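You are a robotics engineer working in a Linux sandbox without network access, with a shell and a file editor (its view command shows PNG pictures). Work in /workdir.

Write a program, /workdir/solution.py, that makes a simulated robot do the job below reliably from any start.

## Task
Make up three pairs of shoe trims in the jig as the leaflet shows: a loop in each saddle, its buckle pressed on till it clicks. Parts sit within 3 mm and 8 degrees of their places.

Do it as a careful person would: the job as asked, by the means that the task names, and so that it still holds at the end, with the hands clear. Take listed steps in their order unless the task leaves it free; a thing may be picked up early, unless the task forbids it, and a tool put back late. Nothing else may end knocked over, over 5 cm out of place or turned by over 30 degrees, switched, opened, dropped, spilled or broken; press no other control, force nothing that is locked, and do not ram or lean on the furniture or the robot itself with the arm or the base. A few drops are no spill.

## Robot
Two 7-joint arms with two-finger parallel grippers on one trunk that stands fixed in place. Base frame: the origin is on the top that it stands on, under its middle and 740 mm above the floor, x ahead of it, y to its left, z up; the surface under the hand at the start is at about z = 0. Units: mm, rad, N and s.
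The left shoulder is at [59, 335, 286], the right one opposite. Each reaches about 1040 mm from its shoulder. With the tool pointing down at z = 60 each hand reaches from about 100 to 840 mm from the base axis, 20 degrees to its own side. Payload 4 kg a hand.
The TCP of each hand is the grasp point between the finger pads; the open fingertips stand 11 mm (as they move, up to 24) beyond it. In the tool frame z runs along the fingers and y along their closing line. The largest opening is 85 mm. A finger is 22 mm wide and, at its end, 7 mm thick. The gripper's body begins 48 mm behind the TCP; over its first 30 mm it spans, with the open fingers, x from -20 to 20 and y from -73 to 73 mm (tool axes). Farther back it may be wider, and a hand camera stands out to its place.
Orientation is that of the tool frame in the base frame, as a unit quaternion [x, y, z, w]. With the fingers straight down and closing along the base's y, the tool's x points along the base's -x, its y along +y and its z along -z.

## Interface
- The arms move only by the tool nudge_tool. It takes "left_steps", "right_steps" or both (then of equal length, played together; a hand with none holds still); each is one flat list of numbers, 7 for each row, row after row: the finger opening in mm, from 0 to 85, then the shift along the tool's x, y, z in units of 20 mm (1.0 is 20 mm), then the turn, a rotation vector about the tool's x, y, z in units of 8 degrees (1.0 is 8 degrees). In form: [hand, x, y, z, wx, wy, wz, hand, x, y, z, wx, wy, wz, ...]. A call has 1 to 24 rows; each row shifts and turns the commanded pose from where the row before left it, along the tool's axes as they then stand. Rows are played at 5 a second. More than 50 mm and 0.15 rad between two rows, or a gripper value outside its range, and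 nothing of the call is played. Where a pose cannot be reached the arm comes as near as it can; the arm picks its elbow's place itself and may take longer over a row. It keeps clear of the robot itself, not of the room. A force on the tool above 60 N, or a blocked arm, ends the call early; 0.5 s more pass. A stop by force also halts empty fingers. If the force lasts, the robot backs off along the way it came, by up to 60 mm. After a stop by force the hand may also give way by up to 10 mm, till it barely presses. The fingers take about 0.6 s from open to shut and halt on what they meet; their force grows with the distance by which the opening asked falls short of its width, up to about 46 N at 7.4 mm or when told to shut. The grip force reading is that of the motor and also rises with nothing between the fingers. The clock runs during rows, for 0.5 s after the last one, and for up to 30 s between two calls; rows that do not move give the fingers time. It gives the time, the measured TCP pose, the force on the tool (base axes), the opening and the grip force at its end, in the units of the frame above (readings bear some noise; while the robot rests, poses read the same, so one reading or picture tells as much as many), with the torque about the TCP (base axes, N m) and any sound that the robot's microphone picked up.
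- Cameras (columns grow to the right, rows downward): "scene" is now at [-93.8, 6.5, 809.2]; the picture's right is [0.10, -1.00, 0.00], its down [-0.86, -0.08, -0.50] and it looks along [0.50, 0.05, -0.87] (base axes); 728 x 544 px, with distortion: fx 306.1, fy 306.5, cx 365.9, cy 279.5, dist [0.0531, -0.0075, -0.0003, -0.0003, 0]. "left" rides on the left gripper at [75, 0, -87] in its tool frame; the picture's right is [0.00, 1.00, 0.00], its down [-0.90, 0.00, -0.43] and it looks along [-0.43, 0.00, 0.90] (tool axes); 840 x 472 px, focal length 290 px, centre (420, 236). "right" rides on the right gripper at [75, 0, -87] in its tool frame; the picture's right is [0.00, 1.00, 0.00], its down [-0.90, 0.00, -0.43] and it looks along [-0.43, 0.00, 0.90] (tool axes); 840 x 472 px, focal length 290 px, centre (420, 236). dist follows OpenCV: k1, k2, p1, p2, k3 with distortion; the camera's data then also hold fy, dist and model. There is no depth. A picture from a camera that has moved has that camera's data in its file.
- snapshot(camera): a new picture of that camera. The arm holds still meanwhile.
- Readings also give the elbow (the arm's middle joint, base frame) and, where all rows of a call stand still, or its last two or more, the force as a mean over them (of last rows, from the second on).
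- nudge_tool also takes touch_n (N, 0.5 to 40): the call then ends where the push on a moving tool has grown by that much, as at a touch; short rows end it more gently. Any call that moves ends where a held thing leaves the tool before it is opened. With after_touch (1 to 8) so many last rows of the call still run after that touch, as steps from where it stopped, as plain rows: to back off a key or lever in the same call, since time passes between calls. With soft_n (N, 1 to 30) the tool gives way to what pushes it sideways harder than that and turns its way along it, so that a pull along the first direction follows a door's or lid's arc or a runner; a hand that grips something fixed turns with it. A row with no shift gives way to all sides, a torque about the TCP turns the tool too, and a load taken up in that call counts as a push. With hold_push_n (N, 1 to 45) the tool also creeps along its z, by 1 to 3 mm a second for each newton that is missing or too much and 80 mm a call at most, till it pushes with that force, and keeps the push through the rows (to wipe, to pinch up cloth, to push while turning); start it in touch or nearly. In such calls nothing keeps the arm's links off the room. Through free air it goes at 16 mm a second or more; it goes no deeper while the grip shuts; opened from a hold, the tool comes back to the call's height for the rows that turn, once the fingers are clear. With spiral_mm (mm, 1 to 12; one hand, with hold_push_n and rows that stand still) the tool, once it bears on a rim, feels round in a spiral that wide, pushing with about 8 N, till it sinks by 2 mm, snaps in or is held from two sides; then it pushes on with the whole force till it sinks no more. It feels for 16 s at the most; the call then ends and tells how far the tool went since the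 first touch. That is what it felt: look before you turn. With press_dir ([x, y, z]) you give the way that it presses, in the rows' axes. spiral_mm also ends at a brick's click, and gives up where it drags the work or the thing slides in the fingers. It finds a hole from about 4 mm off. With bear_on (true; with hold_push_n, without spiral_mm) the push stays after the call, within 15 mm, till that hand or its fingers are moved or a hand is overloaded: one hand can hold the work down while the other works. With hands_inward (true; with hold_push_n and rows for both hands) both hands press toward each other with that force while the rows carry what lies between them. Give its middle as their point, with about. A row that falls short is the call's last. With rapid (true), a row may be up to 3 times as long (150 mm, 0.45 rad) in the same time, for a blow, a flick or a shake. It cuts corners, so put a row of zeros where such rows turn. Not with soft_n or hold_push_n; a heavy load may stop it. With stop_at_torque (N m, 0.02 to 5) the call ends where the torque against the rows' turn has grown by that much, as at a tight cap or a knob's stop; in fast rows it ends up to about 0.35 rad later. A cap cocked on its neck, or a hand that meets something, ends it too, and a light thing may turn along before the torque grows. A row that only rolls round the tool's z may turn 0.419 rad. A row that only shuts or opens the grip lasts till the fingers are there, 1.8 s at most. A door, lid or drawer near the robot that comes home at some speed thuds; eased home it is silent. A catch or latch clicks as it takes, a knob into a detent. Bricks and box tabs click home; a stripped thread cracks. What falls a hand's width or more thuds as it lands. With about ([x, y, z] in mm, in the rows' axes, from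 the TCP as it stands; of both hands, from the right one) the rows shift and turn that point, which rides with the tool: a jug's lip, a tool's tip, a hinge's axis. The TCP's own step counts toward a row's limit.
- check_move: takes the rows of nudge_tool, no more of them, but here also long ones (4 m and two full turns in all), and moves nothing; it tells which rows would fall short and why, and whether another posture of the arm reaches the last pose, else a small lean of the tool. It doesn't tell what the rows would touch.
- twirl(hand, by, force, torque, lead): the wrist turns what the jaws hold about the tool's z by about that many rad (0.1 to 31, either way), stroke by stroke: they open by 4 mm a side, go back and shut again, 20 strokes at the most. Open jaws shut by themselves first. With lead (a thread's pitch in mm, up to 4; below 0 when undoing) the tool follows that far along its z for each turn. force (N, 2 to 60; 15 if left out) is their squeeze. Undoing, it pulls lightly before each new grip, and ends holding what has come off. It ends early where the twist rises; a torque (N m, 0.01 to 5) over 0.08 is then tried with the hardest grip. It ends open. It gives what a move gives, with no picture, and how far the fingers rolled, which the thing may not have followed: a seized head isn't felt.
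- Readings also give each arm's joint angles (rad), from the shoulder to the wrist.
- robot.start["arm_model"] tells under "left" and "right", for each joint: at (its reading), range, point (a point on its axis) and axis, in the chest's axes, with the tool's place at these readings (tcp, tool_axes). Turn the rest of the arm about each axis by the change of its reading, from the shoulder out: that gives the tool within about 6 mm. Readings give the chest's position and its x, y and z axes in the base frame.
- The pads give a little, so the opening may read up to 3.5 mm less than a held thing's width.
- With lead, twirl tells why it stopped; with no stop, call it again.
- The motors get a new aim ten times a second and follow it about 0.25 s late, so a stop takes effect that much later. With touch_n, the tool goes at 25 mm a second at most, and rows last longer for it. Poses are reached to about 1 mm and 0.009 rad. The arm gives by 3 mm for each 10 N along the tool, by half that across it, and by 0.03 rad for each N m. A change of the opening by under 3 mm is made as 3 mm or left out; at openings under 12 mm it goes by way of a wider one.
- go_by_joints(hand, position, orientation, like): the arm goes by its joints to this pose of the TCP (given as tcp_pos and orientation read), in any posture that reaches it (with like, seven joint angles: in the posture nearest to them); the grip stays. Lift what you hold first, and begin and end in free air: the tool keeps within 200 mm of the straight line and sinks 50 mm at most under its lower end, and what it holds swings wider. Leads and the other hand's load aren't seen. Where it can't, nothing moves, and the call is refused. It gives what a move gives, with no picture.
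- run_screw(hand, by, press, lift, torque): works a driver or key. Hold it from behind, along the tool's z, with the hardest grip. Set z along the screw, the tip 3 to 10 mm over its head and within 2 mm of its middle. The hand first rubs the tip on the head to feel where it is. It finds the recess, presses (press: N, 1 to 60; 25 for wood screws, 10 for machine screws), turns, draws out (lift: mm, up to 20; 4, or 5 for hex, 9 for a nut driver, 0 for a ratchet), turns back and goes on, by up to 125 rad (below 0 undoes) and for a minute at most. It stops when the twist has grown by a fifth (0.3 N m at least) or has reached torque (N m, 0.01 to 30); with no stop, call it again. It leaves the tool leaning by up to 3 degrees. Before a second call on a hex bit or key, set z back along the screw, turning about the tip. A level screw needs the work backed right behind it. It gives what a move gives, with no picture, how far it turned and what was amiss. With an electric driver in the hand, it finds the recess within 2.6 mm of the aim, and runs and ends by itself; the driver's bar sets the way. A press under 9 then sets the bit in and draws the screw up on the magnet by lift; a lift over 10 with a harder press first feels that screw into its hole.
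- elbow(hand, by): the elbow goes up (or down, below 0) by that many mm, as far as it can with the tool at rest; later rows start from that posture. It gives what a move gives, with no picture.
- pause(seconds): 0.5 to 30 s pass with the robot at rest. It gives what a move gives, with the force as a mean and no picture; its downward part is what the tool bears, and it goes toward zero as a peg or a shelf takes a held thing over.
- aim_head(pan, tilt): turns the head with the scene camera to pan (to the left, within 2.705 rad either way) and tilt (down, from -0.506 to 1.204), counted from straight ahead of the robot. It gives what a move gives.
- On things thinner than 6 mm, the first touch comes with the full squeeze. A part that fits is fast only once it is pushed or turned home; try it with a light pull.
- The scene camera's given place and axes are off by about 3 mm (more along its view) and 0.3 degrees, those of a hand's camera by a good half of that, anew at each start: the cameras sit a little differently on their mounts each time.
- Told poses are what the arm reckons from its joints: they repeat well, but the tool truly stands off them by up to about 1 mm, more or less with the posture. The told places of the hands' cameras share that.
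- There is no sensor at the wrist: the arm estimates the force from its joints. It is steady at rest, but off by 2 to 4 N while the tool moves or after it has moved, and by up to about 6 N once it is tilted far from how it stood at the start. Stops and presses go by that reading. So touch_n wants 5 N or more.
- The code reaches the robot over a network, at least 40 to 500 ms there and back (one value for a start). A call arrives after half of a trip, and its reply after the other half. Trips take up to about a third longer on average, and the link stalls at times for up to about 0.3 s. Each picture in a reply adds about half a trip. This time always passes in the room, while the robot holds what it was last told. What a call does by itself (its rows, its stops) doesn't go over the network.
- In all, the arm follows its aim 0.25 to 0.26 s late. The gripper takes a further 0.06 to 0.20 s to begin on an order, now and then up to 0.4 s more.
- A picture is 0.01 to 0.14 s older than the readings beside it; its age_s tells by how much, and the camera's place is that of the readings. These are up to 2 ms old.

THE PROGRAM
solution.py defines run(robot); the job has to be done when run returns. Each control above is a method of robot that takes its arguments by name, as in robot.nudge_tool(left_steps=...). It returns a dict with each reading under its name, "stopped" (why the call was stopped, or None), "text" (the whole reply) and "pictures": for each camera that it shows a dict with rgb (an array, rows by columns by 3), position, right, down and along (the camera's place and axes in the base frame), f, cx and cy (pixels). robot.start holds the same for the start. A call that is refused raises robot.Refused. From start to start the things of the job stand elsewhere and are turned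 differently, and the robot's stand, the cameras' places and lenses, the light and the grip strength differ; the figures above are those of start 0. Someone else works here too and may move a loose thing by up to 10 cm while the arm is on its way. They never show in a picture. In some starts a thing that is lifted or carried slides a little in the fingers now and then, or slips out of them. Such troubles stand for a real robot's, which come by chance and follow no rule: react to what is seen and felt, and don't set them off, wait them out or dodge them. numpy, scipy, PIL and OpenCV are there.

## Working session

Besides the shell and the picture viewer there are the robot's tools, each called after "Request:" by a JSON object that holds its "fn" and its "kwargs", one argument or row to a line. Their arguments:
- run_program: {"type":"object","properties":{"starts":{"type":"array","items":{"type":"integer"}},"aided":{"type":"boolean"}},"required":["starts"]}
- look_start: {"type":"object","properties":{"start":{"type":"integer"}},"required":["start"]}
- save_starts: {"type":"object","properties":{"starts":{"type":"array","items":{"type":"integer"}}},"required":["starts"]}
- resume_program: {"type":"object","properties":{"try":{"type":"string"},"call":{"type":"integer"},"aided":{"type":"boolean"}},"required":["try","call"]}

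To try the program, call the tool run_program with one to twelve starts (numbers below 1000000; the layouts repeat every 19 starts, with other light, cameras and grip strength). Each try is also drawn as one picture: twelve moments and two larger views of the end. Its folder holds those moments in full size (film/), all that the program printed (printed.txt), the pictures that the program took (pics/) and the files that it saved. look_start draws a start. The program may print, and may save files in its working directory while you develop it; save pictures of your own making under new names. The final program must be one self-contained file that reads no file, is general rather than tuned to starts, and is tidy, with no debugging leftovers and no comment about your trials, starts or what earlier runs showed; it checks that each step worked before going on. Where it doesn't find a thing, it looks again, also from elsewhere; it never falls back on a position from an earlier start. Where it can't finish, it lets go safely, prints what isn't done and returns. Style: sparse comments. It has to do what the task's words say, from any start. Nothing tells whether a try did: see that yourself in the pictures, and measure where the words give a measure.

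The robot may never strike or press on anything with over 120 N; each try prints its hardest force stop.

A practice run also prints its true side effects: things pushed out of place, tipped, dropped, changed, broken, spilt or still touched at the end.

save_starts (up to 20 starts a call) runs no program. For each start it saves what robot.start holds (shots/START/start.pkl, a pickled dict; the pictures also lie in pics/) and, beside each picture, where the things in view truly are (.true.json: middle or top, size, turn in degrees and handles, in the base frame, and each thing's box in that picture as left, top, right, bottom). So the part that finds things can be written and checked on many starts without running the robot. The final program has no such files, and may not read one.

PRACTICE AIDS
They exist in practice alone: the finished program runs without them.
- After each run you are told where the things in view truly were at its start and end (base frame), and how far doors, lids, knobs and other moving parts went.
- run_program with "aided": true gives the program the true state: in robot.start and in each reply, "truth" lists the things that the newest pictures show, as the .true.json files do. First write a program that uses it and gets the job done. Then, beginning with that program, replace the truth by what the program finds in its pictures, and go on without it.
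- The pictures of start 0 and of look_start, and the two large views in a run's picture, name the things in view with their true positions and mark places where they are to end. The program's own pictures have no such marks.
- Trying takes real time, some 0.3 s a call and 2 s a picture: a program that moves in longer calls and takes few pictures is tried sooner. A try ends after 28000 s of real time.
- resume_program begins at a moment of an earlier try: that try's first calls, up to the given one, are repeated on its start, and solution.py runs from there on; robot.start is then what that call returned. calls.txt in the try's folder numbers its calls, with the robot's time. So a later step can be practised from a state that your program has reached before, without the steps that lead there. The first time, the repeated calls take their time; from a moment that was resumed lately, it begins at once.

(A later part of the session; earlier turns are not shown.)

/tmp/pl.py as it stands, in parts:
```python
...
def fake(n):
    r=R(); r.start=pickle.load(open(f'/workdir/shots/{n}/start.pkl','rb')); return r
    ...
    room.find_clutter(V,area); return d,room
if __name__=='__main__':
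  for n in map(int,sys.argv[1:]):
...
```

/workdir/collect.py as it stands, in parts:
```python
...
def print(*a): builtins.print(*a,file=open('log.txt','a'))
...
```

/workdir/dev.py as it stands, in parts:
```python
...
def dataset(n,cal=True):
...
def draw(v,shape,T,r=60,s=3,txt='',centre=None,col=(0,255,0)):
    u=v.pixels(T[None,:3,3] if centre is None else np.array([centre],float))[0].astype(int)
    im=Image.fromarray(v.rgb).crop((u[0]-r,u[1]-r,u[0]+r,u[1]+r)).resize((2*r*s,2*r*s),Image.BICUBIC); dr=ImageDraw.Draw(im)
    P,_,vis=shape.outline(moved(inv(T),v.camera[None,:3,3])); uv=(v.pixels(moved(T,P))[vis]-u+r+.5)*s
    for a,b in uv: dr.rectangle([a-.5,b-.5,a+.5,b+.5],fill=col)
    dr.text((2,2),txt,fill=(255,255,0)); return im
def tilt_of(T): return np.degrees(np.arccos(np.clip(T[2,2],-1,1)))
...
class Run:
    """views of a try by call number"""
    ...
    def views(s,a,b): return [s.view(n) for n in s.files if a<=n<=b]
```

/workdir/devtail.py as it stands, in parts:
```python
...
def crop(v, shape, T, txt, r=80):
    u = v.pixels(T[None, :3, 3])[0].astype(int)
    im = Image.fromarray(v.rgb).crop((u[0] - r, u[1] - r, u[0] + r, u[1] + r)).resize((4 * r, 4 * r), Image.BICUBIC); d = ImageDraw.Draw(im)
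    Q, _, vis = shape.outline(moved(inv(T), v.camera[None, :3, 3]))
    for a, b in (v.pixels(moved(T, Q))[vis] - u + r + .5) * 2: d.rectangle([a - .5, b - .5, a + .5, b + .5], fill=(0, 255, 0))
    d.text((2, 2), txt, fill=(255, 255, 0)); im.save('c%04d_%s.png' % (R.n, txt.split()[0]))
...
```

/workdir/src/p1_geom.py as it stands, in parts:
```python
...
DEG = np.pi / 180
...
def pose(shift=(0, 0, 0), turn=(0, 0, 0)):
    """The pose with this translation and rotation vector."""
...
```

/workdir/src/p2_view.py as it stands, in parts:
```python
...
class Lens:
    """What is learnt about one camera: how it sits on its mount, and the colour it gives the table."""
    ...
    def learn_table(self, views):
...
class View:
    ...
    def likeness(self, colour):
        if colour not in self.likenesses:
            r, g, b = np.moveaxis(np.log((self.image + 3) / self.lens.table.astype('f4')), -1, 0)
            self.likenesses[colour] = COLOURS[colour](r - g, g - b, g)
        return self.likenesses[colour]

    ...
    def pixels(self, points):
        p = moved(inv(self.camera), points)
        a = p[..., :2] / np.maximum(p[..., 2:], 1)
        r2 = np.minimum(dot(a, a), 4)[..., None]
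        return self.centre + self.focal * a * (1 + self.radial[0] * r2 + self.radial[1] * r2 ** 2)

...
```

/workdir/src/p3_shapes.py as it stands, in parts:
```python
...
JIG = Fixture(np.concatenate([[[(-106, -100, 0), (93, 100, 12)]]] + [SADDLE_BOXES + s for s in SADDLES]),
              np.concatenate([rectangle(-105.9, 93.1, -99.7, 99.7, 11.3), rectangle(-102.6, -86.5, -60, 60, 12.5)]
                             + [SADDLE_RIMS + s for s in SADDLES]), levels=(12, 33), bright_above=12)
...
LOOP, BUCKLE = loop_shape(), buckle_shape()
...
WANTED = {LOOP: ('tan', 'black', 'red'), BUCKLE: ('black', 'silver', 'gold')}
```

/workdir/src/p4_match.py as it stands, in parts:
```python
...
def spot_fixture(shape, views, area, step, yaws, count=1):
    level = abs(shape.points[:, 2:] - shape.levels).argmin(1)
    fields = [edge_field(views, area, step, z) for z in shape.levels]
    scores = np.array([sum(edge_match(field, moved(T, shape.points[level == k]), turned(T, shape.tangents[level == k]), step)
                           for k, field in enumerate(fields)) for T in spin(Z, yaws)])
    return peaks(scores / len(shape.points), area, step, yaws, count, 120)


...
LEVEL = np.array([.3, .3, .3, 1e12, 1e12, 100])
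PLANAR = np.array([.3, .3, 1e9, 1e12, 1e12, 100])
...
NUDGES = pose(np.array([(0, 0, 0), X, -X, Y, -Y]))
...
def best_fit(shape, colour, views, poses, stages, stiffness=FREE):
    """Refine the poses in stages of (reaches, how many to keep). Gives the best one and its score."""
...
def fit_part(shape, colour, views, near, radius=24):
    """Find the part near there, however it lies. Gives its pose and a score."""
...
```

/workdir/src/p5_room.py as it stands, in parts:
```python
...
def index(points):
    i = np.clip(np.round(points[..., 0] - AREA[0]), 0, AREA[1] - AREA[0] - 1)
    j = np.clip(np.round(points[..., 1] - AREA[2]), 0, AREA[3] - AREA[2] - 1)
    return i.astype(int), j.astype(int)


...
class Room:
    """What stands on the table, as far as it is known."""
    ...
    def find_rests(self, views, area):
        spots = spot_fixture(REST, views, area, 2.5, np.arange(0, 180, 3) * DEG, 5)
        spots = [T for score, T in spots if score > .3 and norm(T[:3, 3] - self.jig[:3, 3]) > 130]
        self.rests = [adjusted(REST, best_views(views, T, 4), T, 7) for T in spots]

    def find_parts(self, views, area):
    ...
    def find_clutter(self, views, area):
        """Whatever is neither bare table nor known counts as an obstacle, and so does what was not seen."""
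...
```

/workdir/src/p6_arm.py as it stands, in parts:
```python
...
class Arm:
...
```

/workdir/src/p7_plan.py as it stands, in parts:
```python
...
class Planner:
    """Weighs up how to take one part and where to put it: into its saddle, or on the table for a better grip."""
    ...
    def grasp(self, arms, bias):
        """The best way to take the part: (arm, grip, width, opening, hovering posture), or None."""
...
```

Request:
{"fn": "run_program", "kwargs": {
  "starts": [1,6,7,9,10,11,12,14,15,16,17,18],
  "aided": true
}}

```text
start 1: the simulator could not run this start; take another

start 6: the program ran to its end; ended at 2529 s after 990 calls; force stops 1, the hardest at 60 N; side effects: none; picture: runs/027_start6/film.png
truly, at the start (base frame, mm): slotted loop middle [308.0, 314.0, 15.0], turned -95.0 degrees; slotted loop middle [391.0, 305.0, 6.0], turned -141.0 degrees; slotted loop middle [425.0, -87.0, 12.0], turned 35.0 degrees; slotted loop middle [197.0, -16.0, 12.0], turned -60.0 degrees; slotted loop middle [268.0, 147.0, 15.0], turned -131.0 degrees; slotted loop middle [428.0, 39.0, 6.0], turned -85.0 degrees; pronged buckle middle [219.0, -303.0, 23.0], turned -18.0 degrees; pronged buckle middle [339.0, -214.0, 23.0], turned -17.0 degrees; pronged buckle middle [253.0, -188.0, 23.0], turned -16.0 degrees; pronged buckle middle [322.0, -271.0, 23.0], turned -15.0 degrees; pronged buckle middle [236.0, -246.0, 23.0], turned -14.0 degrees; pronged buckle middle [305.0, -329.0, 23.0], turned -13.0 degrees; leaflet middle [591.0, -24.0, 133.0], turned -86.0 degrees; buckle rest middle [279.0, -259.0, 9.0], turned -106.0 degrees; loop rest middle [258.0, 224.0, 9.0], turned -106.0 degrees; gauge peg middle [355.0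, 416.0, 45.0], turned -90.0 degrees
truly, at the end (base frame, mm): slotted loop middle [268.0, 64.0, 32.0], turned -180.0 degrees; slotted loop middle [355.0, 64.0, 32.0], turned 180.0 degrees; slotted loop middle [355.0, 0.0, 32.0], turned 0.0 degrees; slotted loop middle [267.0, 0.0, 32.0], turned 0.0 degrees; slotted loop middle [355.0, -64.0, 32.0], turned 180.0 degrees; slotted loop middle [267.0, -64.0, 32.0], turned -180.0 degrees; pronged buckle middle [355.0, 64.0, 38.0], turned 1.0 degrees; pronged buckle middle [268.0, 64.0, 38.0], turned -1.0 degrees; pronged buckle middle [355.0, 0.0, 38.0], turned 0.0 degrees; pronged buckle middle [269.0, -276.0, 11.0], turned -23.0 degrees; pronged buckle middle [355.0, -64.0, 38.0], turned 0.0 degrees; pronged buckle middle [267.0, -64.0, 38.0], turned 0.0 degrees; fine hole punch middle [305.0, 504.0, 34.0], turned -90.0 degrees; wide hole punch middle [355.0, 504.0, 34.0], turned -90.0 degrees; gauge peg middle [305.0, 460.0, 45.0], turned -90.0 degrees; leather swatch middle [279.0, -650.0, 19.0], turned -90.0 degrees
Not done: the silver buckle of the near row.

start 7: the program ran to its end; ended at 1131 s after 508 calls; force stops 1, the hardest at 60 N; side effects: none; picture: runs/027_start7/film.png
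truly, at the start (base frame, mm): slotted loop middle [378.0, 176.0, 6.0], turned -82.0 degrees; slotted loop middle [191.0, 391.0, 6.0], turned -145.0 degrees; slotted loop middle [131.0, 243.0, 9.0], turned 127.0 degrees; slotted loop middle [143.0, 13.0, 12.0], turned -14.0 degrees; slotted loop middle [292.0, 291.0, 24.0], turned -74.0 degrees; slotted loop middle [130.0, 124.0, 12.0], turned 55.0 degrees; pronged buckle middle [260.0, -268.0, 23.0], turned -3.0 degrees; pronged buckle middle [352.0, -149.0, 23.0], turned -2.0 degrees; pronged buckle middle [262.0, -148.0, 23.0], turned -1.0 degrees; pronged buckle middle [351.0, -209.0, 23.0], turned 0.0 degrees; pronged buckle middle [261.0, -208.0, 23.0], turned 1.0 degrees; pronged buckle middle [350.0, -269.0, 23.0], turned 2.0 degrees; leaflet middle [529.0, -21.0, 133.0], turned -92.0 degrees; buckle rest middle [306.0, -209.0, 9.0], turned -91.0 degrees; loop rest middle [255.0, 270.0, 9.0], turned -90.0 degrees
truly, at the end (base frame, mm): slotted loop middle [217.0, 114.0, 32.0], turned -180.0 degrees; slotted loop middle [306.0, 114.0, 32.0], turned -180.0 degrees; slotted loop middle [217.0, 50.0, 32.0], turned 180.0 degrees; slotted loop middle [305.0, 50.0, 32.0], turned 0.0 degrees; slotted loop middle [305.0, -14.0, 32.0], turned 180.0 degrees; slotted loop middle [217.0, -14.0, 32.0], turned 0.0 degrees; pronged buckle middle [306.0, 114.0, 38.0], turned 1.0 degrees; pronged buckle middle [217.0, 114.0, 38.0], turned 0.0 degrees; pronged buckle middle [217.0, 50.0, 38.0], turned 0.0 degrees; pronged buckle middle [305.0, 50.0, 38.0], turned 0.0 degrees; pronged buckle middle [217.0, -14.0, 38.0], turned 0.0 degrees; pronged buckle middle [305.0, -14.0, 38.0], turned 0.0 degrees; wide hole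 punch middle [305.0, 554.0, 34.0], turned -90.0 degrees; fine hole punch middle [255.0, 554.0, 34.0], turned -90.0 degrees; gauge peg middle [255.0, 510.0, 45.0], turned -90.0 degrees; fine hole punch middle [305.0, 510.0, 34.0], turned -90.0 degrees
All six trims are made up.

start 9: the simulator could not run this start; take another

start 10: the program ran to its end; ended at 2030 s after 813 calls; force stops 0; side effects: none; picture: runs/027_start10/film.png
truly, at the start (base frame, mm): slotted loop middle [301.0, 282.0, 24.0], turned 26.0 degrees; slotted loop middle [426.0, 207.0, 6.0], turned 72.0 degrees; slotted loop middle [167.0, 367.0, 6.0], turned 29.0 degrees; slotted loop middle [173.0, 119.0, 6.0], turned -98.0 degrees; slotted loop middle [332.0, 366.0, 10.0], turned -179.0 degrees; slotted loop middle [323.0, -68.0, 15.0], turned 84.0 degrees; pronged buckle middle [239.0, -277.0, 23.0], turned 21.0 degrees; pronged buckle middle [274.0, -131.0, 23.0], turned 22.0 degrees; pronged buckle middle [192.0, -167.0, 23.0], turned 23.0 degrees; pronged buckle middle [298.0, -186.0, 23.0], turned 24.0 degrees; pronged buckle middle [216.0, -222.0, 23.0], turned 25.0 degrees; pronged buckle middle [322.0, -241.0, 23.0], turned 26.0 degrees; leaflet middle [580.0, 68.0, 133.0], turned -94.0 degrees; loop rest middle [311.0, 278.0, 9.0], turned -92.0 degrees; gauge peg middle [355.0, 466.0, 45.0], turned -90.0 degrees; buckle rest middle [257.0, -204.0, 9.0], turned -67.0 degrees
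truly, at the end (base frame, mm): slotted loop middle [356.0, 114.0, 32.0], turned 0.0 degrees; slotted loop middle [268.0, 114.0, 32.0], turned 0.0 degrees; slotted loop middle [355.0, 50.0, 32.0], turned 0.0 degrees; slotted loop middle [267.0, 50.0, 32.0], turned 0.0 degrees; slotted loop middle [355.0, -14.0, 32.0], turned 0.0 degrees; slotted loop middle [267.0, -14.0, 32.0], turned 0.0 degrees; pronged buckle middle [356.0, 114.0, 38.0], turned 0.0 degrees; pronged buckle middle [268.0, 114.0, 38.0], turned 0.0 degrees; pronged buckle middle [355.0, 50.0, 38.0], turned 1.0 degrees; pronged buckle middle [301.0, -193.0, 19.0], turned 24.0 degrees; pronged buckle middle [267.0, -14.0, 38.0], turned 1.0 degrees; pronged buckle middle [355.0, -14.0, 38.0], turned -1.0 degrees; fine hole punch middle [305.0, 554.0, 34.0], turned -90.0 degrees; gauge peg middle [305.0, 510.0, 45.0], turned -90.0 degrees; wide hole punch middle [355.0, 554.0, 34.0], turned -90.0 degrees; fine hole punch middle [355.0, 510.0, 34.0], turned -90.0 degrees
Not done: the silver buckle of the near row.

start 11: the program ran to its end; ended at 1053 s after 473 calls; force stops 1, the hardest at 60 N; side effects: none; picture: runs/027_start11/film.png
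truly, at the start (base frame, mm): slotted loop middle [166.0, 39.0, 6.0], turned -140.0 degrees; slotted loop middle [176.0, 125.0, 6.0], turned -116.0 degrees; slotted loop middle [289.0, 385.0, 6.0], turned -19.0 degrees; slotted loop middle [385.0, 149.0, 14.0], turned 7.0 degrees; slotted loop middle [397.0, 384.0, 6.0], turned 158.0 degrees; slotted loop middle [303.0, 298.0, 18.0], turned -175.0 degrees; pronged buckle middle [175.0, -203.0, 23.0], turned -24.0 degrees; pronged buckle middle [304.0, -126.0, 23.0], turned -23.0 degrees; pronged buckle middle [221.0, -92.0, 23.0], turned -22.0 degrees; pronged buckle middle [281.0, -182.0, 23.0], turned -21.0 degrees; pronged buckle middle [198.0, -147.0, 23.0], turned -20.0 degrees; pronged buckle middle [258.0, -237.0, 23.0], turned -19.0 degrees; leaflet middle [571.0, 119.0, 133.0], turned -92.0 degrees; loop rest middle [312.0, 263.0, 9.0], turned -88.0 degrees; buckle rest middle [239.0, -164.0, 9.0], turned -112.0 degrees; gauge peg middle [355.0, 466.0, 45.0], turned -90.0 degrees
truly, at the end (base frame, mm): slotted loop middle [356.0, 114.0, 32.0], turned 180.0 degrees; slotted loop middle [267.0, 114.0, 32.0], turned 0.0 degrees; slotted loop middle [355.0, 50.0, 32.0], turned -180.0 degrees; slotted loop middle [267.0, 50.0, 32.0], turned 0.0 degrees; slotted loop middle [267.0, -14.0, 32.0], turned 0.0 degrees; slotted loop middle [355.0, -14.0, 32.0], turned 0.0 degrees; pronged buckle middle [356.0, 114.0, 38.0], turned 1.0 degrees; pronged buckle middle [267.0, 114.0, 38.0], turned 0.0 degrees; pronged buckle middle [267.0, 50.0, 38.0], turned 1.0 degrees; pronged buckle middle [355.0, 50.0, 38.0], turned -1.0 degrees; pronged buckle middle [355.0, -14.0, 38.0], turned 1.0 degrees; pronged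 buckle middle [267.0, -14.0, 38.0], turned 0.0 degrees; fine hole punch middle [305.0, 554.0, 34.0], turned -90.0 degrees; gauge peg middle [305.0, 510.0, 45.0], turned -90.0 degrees; wide hole punch middle [355.0, 554.0, 34.0], turned -90.0 degrees; fine hole punch middle [355.0, 510.0, 34.0], turned -90.0 degrees
All six trims are made up.

start 12: the program ran to its end; ended at 1252 s after 492 calls; force stops 0; side effects: none; picture: runs/027_start12/film.png
truly, at the start (base frame, mm): slotted loop middle [227.0, 302.0, 6.0], turned 114.0 degrees; slotted loop middle [134.0, 148.0, 20.0], turned 17.0 degrees; slotted loop middle [217.0, 207.0, 16.0], turned 95.0 degrees; slotted loop middle [420.0, -77.0, 12.0], turned 104.0 degrees; slotted loop middle [245.0, 76.0, 11.0], turned 3.0 degrees; slotted loop middle [300.0, 213.0, 12.0], turned -145.0 degrees; pronged buckle middle [213.0, -356.0, 23.0], turned 15.0 degrees; pronged buckle middle [264.0, -215.0, 23.0], turned 16.0 degrees; pronged buckle middle [178.0, -241.0, 23.0], turned 17.0 degrees; pronged buckle middle [281.0, -272.0, 23.0], turned 18.0 degrees; pronged buckle middle [195.0, -298.0, 23.0], turned 19.0 degrees; pronged buckle middle [299.0, -330.0, 23.0], turned 20.0 degrees; leaflet middle [609.0, 21.0, 133.0], turned -91.0 degrees; buckle rest middle [238.0, -285.0, 9.0], turned -73.0 degrees; loop rest middle [201.0, 158.0, 9.0], turned -87.0 degrees; gauge peg middle [355.0, 366.0, 45.0], turned -90.0 degrees
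truly, at the end (base frame, mm): slotted loop middle [267.0, 14.0, 32.0], turned -180.0 degrees; slotted loop middle [355.0, 14.0, 32.0], turned 0.0 degrees; slotted loop middle [267.0, -50.0, 32.0], turned -180.0 degrees; slotted loop middle [355.0, -50.0, 32.0], turned -180.0 degrees; slotted loop middle [267.0, -114.0, 32.0], turned 180.0 degrees; slotted loop middle [355.0, -114.0, 32.0], turned -180.0 degrees; pronged buckle middle [355.0, 14.0, 38.0], turned 0.0 degrees; pronged buckle middle [267.0, 14.0, 38.0], turned 0.0 degrees; pronged buckle middle [355.0, -50.0, 38.0], turned 0.0 degrees; pronged buckle middle [267.0, -50.0, 38.0], turned 0.0 degrees; pronged buckle middle [267.0, -114.0, 38.0], turned 0.0 degrees; pronged buckle middle [355.0, -114.0, 38.0], turned 0.0 degrees; fine hole punch middle [305.0, 454.0, 34.0], turned -90.0 degrees; wide hole punch middle [355.0, 454.0, 34.0], turned -90.0 degrees; leather swatch middle [279.0, -700.0, 19.0], turned -90.0 degrees; leather swatch middle [357.0, -700.0, 19.0], turned -90.0 degrees
All six trims are made up.

start 14: the program ran to its end; ended at 1634 s after 791 calls; force stops 3, the hardest at 60 N; side effects: none; picture: runs/027_start14/film.png
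truly, at the start (base frame, mm): slotted loop middle [245.0, 174.0, 16.0], turned 89.0 degrees; slotted loop middle [178.0, 243.0, 9.0], turned 142.0 degrees; slotted loop middle [407.0, 351.0, 6.0], turned -155.0 degrees; slotted loop middle [235.0, 363.0, 6.0], turned -130.0 degrees; slotted loop middle [191.0, 15.0, 12.0], turned -124.0 degrees; slotted loop middle [399.0, 114.0, 11.0], turned -41.0 degrees; pronged buckle middle [175.0, -269.0, 23.0], turned -25.0 degrees; pronged buckle middle [304.0, -193.0, 23.0], turned -24.0 degrees; pronged buckle middle [221.0, -158.0, 23.0], turned -23.0 degrees; pronged buckle middle [281.0, -248.0, 23.0], turned -22.0 degrees; pronged buckle middle [198.0, -214.0, 23.0], turned -21.0 degrees; pronged buckle middle [258.0, -304.0, 23.0], turned -20.0 degrees; leaflet middle [569.0, 15.0, 133.0], turned -96.0 degrees; loop rest middle [305.0, 220.0, 9.0], turned -90.0 degrees; gauge peg middle [355.0, 416.0, 45.0], turned -90.0 degrees; buckle rest middle [239.0, -231.0, 9.0], turned -113.0 degrees
truly, at the end (base frame, mm): slotted loop middle [356.0, 64.0, 32.0], turned 0.0 degrees; slotted loop middle [267.0, 64.0, 32.0], turned -180.0 degrees; slotted loop middle [355.0, 0.0, 32.0], turned -180.0 degrees; slotted loop middle [267.0, 0.0, 32.0], turned -180.0 degrees; slotted loop middle [355.0, -64.0, 32.0], turned -180.0 degrees; slotted loop middle [267.0, -64.0, 32.0], turned 0.0 degrees; pronged buckle middle [356.0, 64.0, 38.0], turned 0.0 degrees; pronged buckle middle [267.0, 64.0, 38.0], turned 0.0 degrees; pronged buckle middle [267.0, 0.0, 38.0], turned 0.0 degrees; pronged buckle middle [355.0, 0.0, 38.0], turned -1.0 degrees; pronged buckle middle [355.0, -64.0, 38.0], turned 0.0 degrees; pronged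 buckle middle [267.0, -64.0, 38.0], turned 0.0 degrees; fine hole punch middle [305.0, 504.0, 34.0], turned -90.0 degrees; wide hole punch middle [355.0, 504.0, 34.0], turned -90.0 degrees; gauge peg middle [305.0, 460.0, 45.0], turned -90.0 degrees; leather swatch middle [279.0, -650.0, 19.0], turned -90.0 degrees
All six trims are made up.

start 15: the program ran to its end; ended at 928 s after 452 calls; force stops 2, the hardest at 60 N; side effects: none; picture: runs/027_start15/film.png
truly, at the start (base frame, mm): slotted loop middle [432.0, 225.0, 6.0], turned -64.0 degrees; slotted loop middle [360.0, 429.0, 9.0], turned 146.0 degrees; slotted loop middle [185.0, 52.0, 12.0], turned 38.0 degrees; slotted loop middle [165.0, 185.0, 6.0], turned -17.0 degrees; slotted loop middle [423.0, 308.0, 6.0], turned 96.0 degrees; slotted loop middle [169.0, 342.0, 6.0], turned -137.0 degrees; pronged buckle middle [237.0, -202.0, 23.0], turned -4.0 degrees; pronged buckle middle [331.0, -85.0, 23.0], turned -3.0 degrees; pronged buckle middle [241.0, -82.0, 23.0], turned -2.0 degrees; pronged buckle middle [329.0, -145.0, 23.0], turned -1.0 degrees; pronged buckle middle [239.0, -142.0, 23.0], turned 0.0 degrees; pronged buckle middle [327.0, -205.0, 23.0], turned 1.0 degrees; leaflet middle [598.0, 40.0, 133.0], turned -92.0 degrees; buckle rest middle [284.0, -144.0, 9.0], turned -92.0 degrees; loop rest middle [305.0, 320.0, 9.0], turned -90.0 degrees; gauge peg middle [355.0, 516.0, 45.0], turned -90.0 degrees
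truly, at the end (base frame, mm): slotted loop middle [267.0, 164.0, 32.0], turned 0.0 degrees; slotted loop middle [355.0, 164.0, 32.0], turned 0.0 degrees; slotted loop middle [355.0, 100.0, 32.0], turned -180.0 degrees; slotted loop middle [267.0, 100.0, 32.0], turned 0.0 degrees; slotted loop middle [267.0, 36.0, 32.0], turned 0.0 degrees; slotted loop middle [355.0, 36.0, 32.0], turned 180.0 degrees; pronged buckle middle [355.0, 164.0, 38.0], turned 0.0 degrees; pronged buckle middle [267.0, 164.0, 38.0], turned 1.0 degrees; pronged buckle middle [355.0, 100.0, 38.0], turned 0.0 degrees; pronged buckle middle [267.0, 100.0, 38.0], turned 0.0 degrees; pronged buckle middle [267.0, 36.0, 38.0], turned 1.0 degrees; pronged buckle middle [355.0, 36.0, 38.0], turned 1.0 degrees; gauge peg middle [305.0, 560.0, 45.0], turned -90.0 degrees; fine hole punch middle [305.0, 604.0, 34.0], turned -90.0 degrees; wide hole punch middle [355.0, 604.0, 34.0], turned -90.0 degrees; fine hole punch middle [355.0, 560.0, 34.0], turned -90.0 degrees
All six trims are made up.

start 16: the simulator could not run this start; take another

start 17: the program ran to its end; ended at 1365 s after 580 calls; force stops 2, the hardest at 62 N; side effects: none; picture: runs/027_start17/film.png
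truly, at the start (base frame, mm): slotted loop middle [168.0, 172.0, 6.0], turned 79.0 degrees; slotted loop middle [307.0, 240.0, 18.0], turned -23.0 degrees; slotted loop middle [365.0, 337.0, 9.0], turned -116.0 degrees; slotted loop middle [415.0, -14.0, 13.0], turned 89.0 degrees; slotted loop middle [449.0, 289.0, 6.0], turned 1.0 degrees; slotted loop middle [220.0, 290.0, 15.0], turned 68.0 degrees; pronged buckle middle [178.0, -250.0, 23.0], turned -26.0 degrees; pronged buckle middle [309.0, -176.0, 23.0], turned -25.0 degrees; pronged buckle middle [226.0, -140.0, 23.0], turned -24.0 degrees; pronged buckle middle [285.0, -231.0, 23.0], turned -23.0 degrees; pronged buckle middle [202.0, -195.0, 23.0], turned -22.0 degrees; pronged buckle middle [261.0, -286.0, 23.0], turned -21.0 degrees; leaflet middle [579.0, -88.0, 133.0], turned -97.0 degrees; loop rest middle [305.0, 223.0, 9.0], turned -90.0 degrees; buckle rest middle [244.0, -213.0, 9.0], turned -114.0 degrees; gauge peg middle [355.0, 416.0, 45.0], turned -90.0 degrees
truly, at the end (base frame, mm): slotted loop middle [267.0, 64.0, 32.0], turned 0.0 degrees; slotted loop middle [356.0, 64.0, 32.0], turned 0.0 degrees; slotted loop middle [355.0, 0.0, 32.0], turned -180.0 degrees; slotted loop middle [267.0, 0.0, 32.0], turned 180.0 degrees; slotted loop middle [267.0, -64.0, 32.0], turned 0.0 degrees; slotted loop middle [355.0, -64.0, 32.0], turned 0.0 degrees; pronged buckle middle [356.0, 64.0, 38.0], turned 0.0 degrees; pronged buckle middle [267.0, 64.0, 38.0], turned 0.0 degrees; pronged buckle middle [355.0, 0.0, 38.0], turned -1.0 degrees; pronged buckle middle [267.0, 0.0, 38.0], turned 0.0 degrees; pronged buckle middle [267.0, -64.0, 38.0], turned 1.0 degrees; pronged buckle middle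 [355.0, -64.0, 38.0], turned 0.0 degrees; fine hole punch middle [305.0, 504.0, 34.0], turned -90.0 degrees; leather swatch middle [279.0, -650.0, 19.0], turned -90.0 degrees; leather swatch middle [357.0, -650.0, 19.0], turned -90.0 degrees; gauge peg middle [305.0, 460.0, 45.0], turned -90.0 degrees
All six trims are made up.

start 18: the program ran to its end; ended at 1067 s after 449 calls; force stops 0; side effects: none; picture: runs/027_start18/film.png
truly, at the start (base frame, mm): slotted loop middle [341.0, 292.0, 24.0], turned 151.0 degrees; slotted loop middle [167.0, 394.0, 6.0], turned -42.0 degrees; slotted loop middle [427.0, 322.0, 6.0], turned 98.0 degrees; slotted loop middle [376.0, 212.0, 13.0], turned -3.0 degrees; slotted loop middle [250.0, 477.0, 6.0], turned -78.0 degrees; slotted loop middle [347.0, -10.0, 12.0], turned 158.0 degrees; pronged buckle middle [207.0, -225.0, 23.0], turned 9.0 degrees; pronged buckle middle [274.0, -90.0, 23.0], turned 10.0 degrees; pronged buckle middle [185.0, -107.0, 23.0], turned 11.0 degrees; pronged buckle middle [285.0, -149.0, 23.0], turned 12.0 degrees; pronged buckle middle [196.0, -166.0, 23.0], turned 13.0 degrees; pronged buckle middle [296.0, -208.0, 23.0], turned 14.0 degrees; leaflet middle [580.0, 127.0, 133.0], turned -86.0 degrees; loop rest middle [305.0, 320.0, 9.0], turned -90.0 degrees; buckle rest middle [240.0, -157.0, 9.0], turned -79.0 degrees; gauge peg middle [355.0, 516.0, 45.0], turned -90.0 degrees
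truly, at the end (base frame, mm): slotted loop middle [267.0, 164.0, 32.0], turned -180.0 degrees; slotted loop middle [355.0, 164.0, 32.0], turned 0.0 degrees; slotted loop middle [267.0, 100.0, 32.0], turned 0.0 degrees; slotted loop middle [355.0, 100.0, 32.0], turned 1.0 degrees; slotted loop middle [268.0, 36.0, 32.0], turned -180.0 degrees; slotted loop middle [355.0, 36.0, 32.0], turned 180.0 degrees; pronged buckle middle [355.0, 164.0, 38.0], turned 0.0 degrees; pronged buckle middle [267.0, 164.0, 38.0], turned 0.0 degrees; pronged buckle middle [355.0, 100.0, 38.0], turned -1.0 degrees; pronged buckle middle [267.0, 100.0, 38.0], turned 1.0 degrees; pronged buckle middle [355.0, 36.0, 38.0], turned 0.0 degrees; pronged buckle middle [268.0, 36.0, 38.0], turned 0.0 degrees; gauge peg middle [305.0, 560.0, 45.0], turned -90.0 degrees; fine hole punch middle [305.0, 604.0, 34.0], turned -90.0 degrees; wide hole punch middle [355.0, 604.0, 34.0], turned -90.0 degrees; fine hole punch middle [355.0, 560.0, 34.0], turned -90.0 degrees
All six trims are made up.
```

```bash
cd /workdir; ls runs | grep 027; ls runs/027_start1 runs/027_start9 2>&1 | head; ./an 027_start6 300 99999 75 150
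```

```text
027_start1
027_start10
027_start11
027_start12
027_start14
027_start15
027_start16
027_start17
027_start18
027_start6
027_start7
027_start9
runs/027_start1:
all.txt
log.txt
pics
printed.txt
solution.py

runs/027_start9:
all.txt
log.txt
 #308 pick left w29 lean 2
#329 t830 AUDIT missing [('buckle', 0), ('buckle', 1), ('buckle', 2), ('buckle', 3), ('buckle', 4), ('buckle', 5)]
#329 t830 black buckle [219.7 -301.3 22.6] y160.4 t0.0
 #341 i left 0.42 [218.1 -303.9 22.6] y161.5 t0.0 e[-0.9 -0.9 -0.4] -0.5 tilt 0
 #350 pick left w29 lean 0
 #357  10  3 (left hand): the force on the tool passed its limit at 60 N (the readings are from after the stop); the commanded pose is now the mea 
#373 t938 silver buckle [322.5 -269.7 22.6] y164.8 t0.0
 #378 i right 0.53 [322.5 -270.4 24.5] y165.4 t4.4 e[0.5 0.6 1.5] 0.4 tilt 0
 #385   3 (right hand): the held thing left the tool; the commanded pose is now the measured one 
 #387 FAIL pick 1302 right [320.8 -270.2 46. ] y-14.6 t175.6 at [321.1 -270.6 99.1] w 42.2
#387 t970 silver buckle [322.5 -270.4 24.5] y165.4 t4.4
 #395 i right 0.51 [318.7 -284.5 15.2] y162.0 t178.9 e[0.7 1.5 4.2] 0.0 tilt 180
 #395 SHOVE None part [318.7 -284.5 15.2] y162.0 t178.9
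 #395 pick None
#395 t988 silver buckle [253.3 -186.5 22.7] y162.7 t0.0
 #399 i right 0.47 [255.1 -174.6 22.4] y165.5 t0.0 e[1.1 0.4 -0.6] -0.5 tilt 0
 #408 pick right w29 lean 0
#431 t1068 gold buckle [236.3 -244.2 22.6] y163.8 t0.0
 #437 i left 0.48 [239. -234.2 22.6] y169.1 t0.0 e[-1. -0.2 -0.4] 1.1 tilt 0
 #445 pick left w29 lean 0
 #468  2  5 (left hand): the held thing left the tool; the commanded pose is now the measured one 
#469 t1166 black buckle [340.2 -212.5 22.7] y163.5 t0.0
 #474 i right 0.50 [342.5 -197.2 22.5] y165.2 t0.0 e[0.5 0.8 -0.5] 0.2 tilt 0
 #482 pick right w29 lean 0
#506 t1260 silver buckle [318.7 -284.5 15.2] y162.0 t178.9
 #515 i right 0.39 [318.8 -284.8 14.7] y162.1 t179.1 e[0.8 1.2 3.7] 0.1 tilt 180
 #515 SHOVE None part [318.8 -284.8 14.7] y162.1 t179.1
 #515 pick None
#515 t1282 silver buckle [318.8 -284.8 14.7] y162.1 t179.1
 #523 i right 0.50 [319.1 -284.4 14.9] y161.8 t178.9 e[1.1 1.6 3.9] -0.2 tilt 180
 #523 SHOVE None part [319.1 -284.4 14.9] y161.8 t178.9
 #523 pick None
#523 t1305 silver buckle [319.1 -284.4 14.9] y161.8 t178.9
 #533 i right 0.41 [318.9 -284.6 14.8] y162.2 t177.7 e[0.9 1.4 3.8] 0.2 tilt 180
 #533 SHOVE None part [318.9 -284.6 14.8] y162.2 t177.7
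 #533 pick None
#554 t1384 SURVEY
#554 t1384 silver buckle [319.5 -280.4 9.2] y166.2 t176.2
 #564 i right 0.43 [318.8 -284.7 11.6] y161.8 t179.1 e[0.8 1.3 0.6] -0.2 tilt 180
 #574 FAIL shove 1266 right [361.2 -286.9 32.6] y-3.0 t180.0 at [334.3 -285.3 100.5] w 0.0
 #574 SHOVE ('[361.2 -286.9 32.6] y-3.0 t180.0', array([329.2, -285.2, 32.6])) part [287.2 -283. 12.3] y161.8 t179.1
 #574 pick None
#574 t1452 silver buckle [287.2 -283. 12.3] y161.8 t179.1
 #583 i right 0.40 [292.5 -279.9 12.3] y156.6 t179.1 e[0.5 1.1 1.3] -0.4 tilt 180
 #593 FAIL shove 1266 right [334.5 -284.3 33.4] y174.0 t180.0 at [312. -281.9 100.3] w 0.0
 #593 SHOVE ('[334.5 -284.3 33.4] y174.0 t180.0', array([306.6, -281.4, 33.4])) part [264.9 -277.2 12.6] y156.6 t179.1
 #593 pick None
#593 t1505 silver buckle [264.9 -277.2 12.6] y156.6 t179.1
 #601 i right 0.49 [269.9 -274.2 11.8] y156.7 t179.5 e[0.9 1.8 0.8] -0.3 tilt 180
 #601 SHOVE None part [269.9 -274.2 11.8] y156.7 t179.5
 #601 pick None
#601 t1524 silver buckle [269.9 -274.2 11.8] y156.7 t179.5
 #611 i right 0.47 [269.8 -274.5 11.7] y157.0 t178.9 e[0.8 1.5 0.7] 0.0 tilt 180
 #611 SHOVE None part [269.8 -274.5 11.7] y157.0 t178.9
 #611 pick None
#611 t1551 silver buckle [269.8 -274.5 11.7] y157.0 t178.9
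 #620 i right 0.54 [269.9 -274.3 12. ] y157.2 t178.1 e[0.9 1.7 1. ] 0.2 tilt 180
 #620 SHOVE None part [269.9 -274.3 12. ] y157.2 t178.1
 #620 pick None
#620 t1578 silver buckle [269.9 -274.3 12. ] y157.2 t178.1
 #629 i right 0.50 [269.7 -274.1 11.9] y157.3 t179.3 e[0.7 1.9 0.9] 0.3 tilt 180
 #629 SHOVE None part [269.7 -274.1 11.9] y157.3 t179.3
 #629 pick None
#629 t1604 silver buckle [269.7 -274.1 11.9] y157.3 t179.3
 #639 i right 0.48 [269.8 -274.5 11.8] y157.0 t177.5 e[0.8 1.5 0.8] 0.0 tilt 180
 #639 SHOVE None part [269.8 -274.5 11.8] y157.0 t177.5
 #639 pick None
 REFUSED 646 go_by_joints [198.6 -297. 179.4] right [0. -0.1 0. 2.4 -0.1 1. 2.7] it found no way there; nothing moved
#662 t1684 SURVEY
#662 t1684 silver buckle [501. -163.6 20.2] y89.8 t171.5
 #668 i right False
 #668 pick None
#689 t1752 SURVEY
#689 t1752 silver buckle [232.6 498.5 20. ] y103.3 t41.3
 #694 i left False
```

```bash
cd /workdir && ./al 027_start6 378 387; for s in 1 9 16; do echo == $s; ls runs/027_start$s; tail -3 runs/027_start$s/log.txt | cut -c1-200; tail -2 runs/027_start$s/all.txt; done; cat runs/027_start1/printed.txt; ./an 027_start10 250 99999 40 130
```

```text
379 nudge r [296.9,-281.1,120.4] F [0.7,-0.5,-0.7] w 41.6 0.0 42.0 
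380 go_by r [320.7,-270.6,98.6] F [0.5,-0.9,0.5] w 41.6 0.0 
383 nudge r [320.6,-270.3,61.9] F [0.5,-1.4,0.7] w 41.6 0.0 42.0 touch_n: 15 
384 nudge r [321.2,-270.3,45.8] F [0.5,-0.1,0.4] w 41.6 0.0 42.0 touch_n: 6 
385 nudge r [321.3,-270.3,46.0] F [1.5,-1.1,0.1] w 16.5 0.1 17.0 the held thing left the tool; the commanded pose is now the
386 nudge r [321.2,-270.4,46.1] F [1.4,-1.2,0.2] w 42.2 0.0 42.0 
387 nudge r [321.1,-270.6,99.1] F [0.3,-0.2,-0.3] w 42.2 0.2 42.0 
== 1
all.txt
log.txt
pics
printed.txt
solution.py
#39 t86 SURVEY 2 rests; gold b 0.58 [ 248 -178   23]; black l 0.76 [355 212  12]; red l 0.70 [444 380   8]; red l 0.67 [205  35  19]; silver b 0.44 [ 249 -118   23]; tan l 0.58 [209 238  10]; black b 
#39 t86 choose tan loop [208.7 237.8  10.3] y155.5 t14.6
38 go_by r [331.7, -73.4, 229.1] F [-0.3, -1.6, -0.3] w 85.3 0.1    
40 go_by r [299.7, -590.2, 299.9] F [0.2, 1.3, 1.0] w 85.3 0.0    
== 9
all.txt
log.txt
pics
printed.txt
solution.py
#39 t76 SURVEY 2 rests; black l 0.84 [264 174   6]; tan l 0.82 [284 381  13]; tan l 0.78 [132 253   7]; red l 0.77 [400 261  12]; red l 0.69 [376 357  16]; black l 0.67 [370 120  12]; gold b 0.46 [  9
#39 t76 choose tan loop [284.1 380.8  12.5] y34.9 t10.1
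41 go_by l [311.9, 429.2, 96.5] F [-0.7, 2.3, -0.9] w 85.1 0.1    
43 go_by l [312.0, 384.2, 109.5] F [-1.2, 1.1, -0.8] w 85.1 0.0    
== 16
all.txt
log.txt
pics
printed.txt
solution.py
#42 t81 SURVEY 2 rests; silver b 0.53 [  67 -123   23]; red l 0.74 [279 334  15]; black l 0.74 [366 232   9]; red l 0.74 [197 268  16]; black l 0.73 [129 251   7]; black b 0.50 [  94 -240   23]; black
#42 t81 choose tan loop [356.  362.2   7.3] y138.5 t2.8
39 go_by r [408.5, -301.8, 228.8] F [-0.1, 0.4, 0.0] w 85.1 0.2    
41 go_by r [407.5, -101.0, 229.5] F [-0.6, -0.6, -1.0] w 85.1 0.0    
 #255 FAIL pick 1302 right [297.8 -186.3 45.5] y23.7 t175.4 at [295.8 -182.7 100. ] w 42.4
#255 t632 silver buckle [193.5 -168.5 22.4] y22.9 t0.0
 #260 i left 0.45 [189.8 -165.1 22.7] y22.7 t0.0 e[-0.2 -0.1 -0.3] -1.3 tilt 0
 #268 pick left w29 lean 0
#291 t731 gold buckle [323.7 -242.6 22.6] y26.3 t0.0
 #296 i right 0.60 [322.7 -239.7 22.6] y27.1 t0.0 e[1.7 -1.7 -0.4] 0.1 tilt 0
 #304 pick right w29 lean 0
 #313 laid [400. -140. 4.6] y-30.0 t0.0
#313 t782 gold buckle [400. -140. 4.6] y-30.0 t0.0
 #318 i right 0.50 [399.2 -138.6 4.6] y-31.0 t0.0 e[1.2 -1.6 -0.4] -1.0 tilt 0
 #327 pick right w29 lean 0
 #350  2  5 (right hand): the held thing left the tool; the commanded pose is now the measured one 
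#351 t863 black buckle [275.5 -132.4 22.7] y22.5 t0.0
 #355 i right 0.58 [274.4 -129.7 22.7] y21.9 t0.0 e[1.4 -0.7 -0.3] -1.1 tilt 0
 #364 pick right w29 lean 0
#386 t938 silver buckle [299.2 -187.3 23.9] y23.7 t4.6
 #393 i right 0.53 [300. -186.9 24.3] y23.5 t6.8 e[2. -0.9 1.3] -0.5 tilt 0
 #402 FAIL pick 1302 right [299.9 -184.3 45.8] y-156.5 t173.2 at [297.1 -178.5 101.9] w 42.4
#402 t972 silver buckle [300. -186.9 24.3] y23.5 t6.8
 #406 i right False
 #406 pick None
#427 t1018 SURVEY
#448 t1069 SURVEY
#469 t1121 SURVEY
#469 t1121 silver buckle [233.8 545.1 23.7] y92.1 t40.7
 #473 i left False
 #473 pick None
#494 t1188 SURVEY
#494 t1188 silver buckle [229. 475.9 13.5] y171.4 t37.9
 #499 i left False
 #499 pick None
#520 t1263 SURVEY
#541 t1319 SURVEY
#541 t1319 silver buckle None
#562 t1373 SURVEY
#562 t1373 gold buckle [216.3 -220.5 22.6] y26.1 t0.0
 #568 i left 0.64 [214.1 -219.5 22.6] y26.7 t0.0 e[0.1 -0.5 -0.4] 0.7 tilt 0
 #576 pick left w29 lean 0
#605 t1489 AUDIT missing [('buckle', 4)]
#626 t1536 SURVEY
```

```bash
cd /workdir && free -m; cat /sys/fs/cgroup/memory.max /sys/fs/cgroup/memory.peak 2>/dev/null; cat /sys/fs/cgroup/memory.events 2>/dev/null; dmesg 2>/dev/null | tail -3; grep -h END runs/027*/log.txt; cat > /tmp/t3.py <<'E'
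import resource
def m(s): print(s, resource.getrusage(resource.RUSAGE_SELF).ru_maxrss//1024, flush=True)
exec(open('/tmp/pl.py').read().split("if __name__")[0]); m('import')
d=dataset(1); m('data'); sc=View(d['scene'],Lens()); sc.lens.learn_table([sc])
spot_fixture(JIG, [sc], (60, 600, -650, 650), 2, np.arange(-45, 46, 3) * DEG); m('jig')
room=Room(sc,d['jig']); V=d['survey']+d['cal']; jy=int(d['jig'][1,3]); area=(20,580,max(jy-560,-800),jy+560); print(len(V))
room.find_rests(V,area); m('rests'); room.find_parts(V,area); m('parts'); room.find_clutter(V,area); m('clutter')
r=fake(1); arms=[Arm(r,'left'),Arm(r,'right')]
for it in room.loose:
    if it.shape is LOOP: Planner(room,arms,it,WANTED[LOOP].index(it.colour),[]).grasp(arms,lambda a:0); m('plan')
E
python /tmp/t3.py; df -h /workdir | tail -1; du -sh runs
```

```text
               total        used        free      shared  buff/cache   available
Mem:            3984         338        3531          13         348        3646
Swap:              0           0           0
END calls 813 time 2029 real 3218
END calls 473 time 1052 real 2292
END calls 492 time 1252 real 2449
END calls 791 time 1634 real 2937
END calls 452 time 928 real 2157
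END calls 580 time 1365 real 2564
END calls 449 time 1066 real 2286
END calls 990 time 2529 real 3706
END calls 508 time 1131 real 2392
import 137
data 305
jig 381
18
rests 423
parts 492
clutter 515
plan 556
plan 556
plan 558
plan 558
plan 558
plan 558
/dev/vda        252G  6.5G   75G   8% /
5.0G	runs
```

```bash
cd /workdir && cat > /tmp/t4.py <<'E'
exec(open('/workdir/dev.py').read())
ims=[]
for name,a,b,T0 in (('027_start6',373,378,pose([322,-271,22.65],Z*165*DEG)),('027_start10',386,393,pose([298,-186,22.65],Z*24*DEG))):
    r=Run(name); V=r.views(a,b); print([v.n for v in V])
    T,s=fit_part(BUCKLE,'silver',V,T0); print('free',T[:3,3],tilt_of(T),s)
    for st in (LEVEL,PLANAR):
        Tf,sf=best_fit(BUCKLE,'silver',V,T0@NUDGES,(((4,3,3,2,2),1),),st); print(' flat',Tf[:3,3],sf)
    row=[draw(v,BUCKLE,TT,r=50,s=3) for v in V[:2] for TT in (T,Tf)]
    ims.append(np.hstack([np.array(i) for i in row]))
    ims.append(np.hstack([np.array(draw(v,BUCKLE,TT@pose([900,0,0]),r=50,s=3,centre=T[:3,3])) if k==0 else np.array(Image.fromarray((255*v.likeness('silver')).astype('u1')).convert('RGB').crop(tuple(np.r_[v.pixels(T[None,:3,3])[0].astype(int)-50,v.pixels(T[None,:3,3])[0].astype(int)+50])).resize((300,300))) for v in V[:2] for k,TT in enumerate((T,Tf))]))
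Image.fromarray(np.vstack(ims)).save('v/a.png')
E
python /tmp/t4.py
```

```text
[376, 378]
free [ 322.46 -270.39   23.65] 4.342126098446063 0.5346661583510757
 flat [ 322.35 -270.53   22.9 ] 0.19839060624463856
 flat [ 322.31 -270.53   22.65] 0.20264798743171278
[388, 390, 393]
free [ 300.   -186.89   23.11] 6.67151676915118 0.5275636550962141
 flat [ 299.44 -186.96   23.2 ] 0.2902941242706912
 flat [ 299.47 -187.09   22.65] 0.2761617198807258
```

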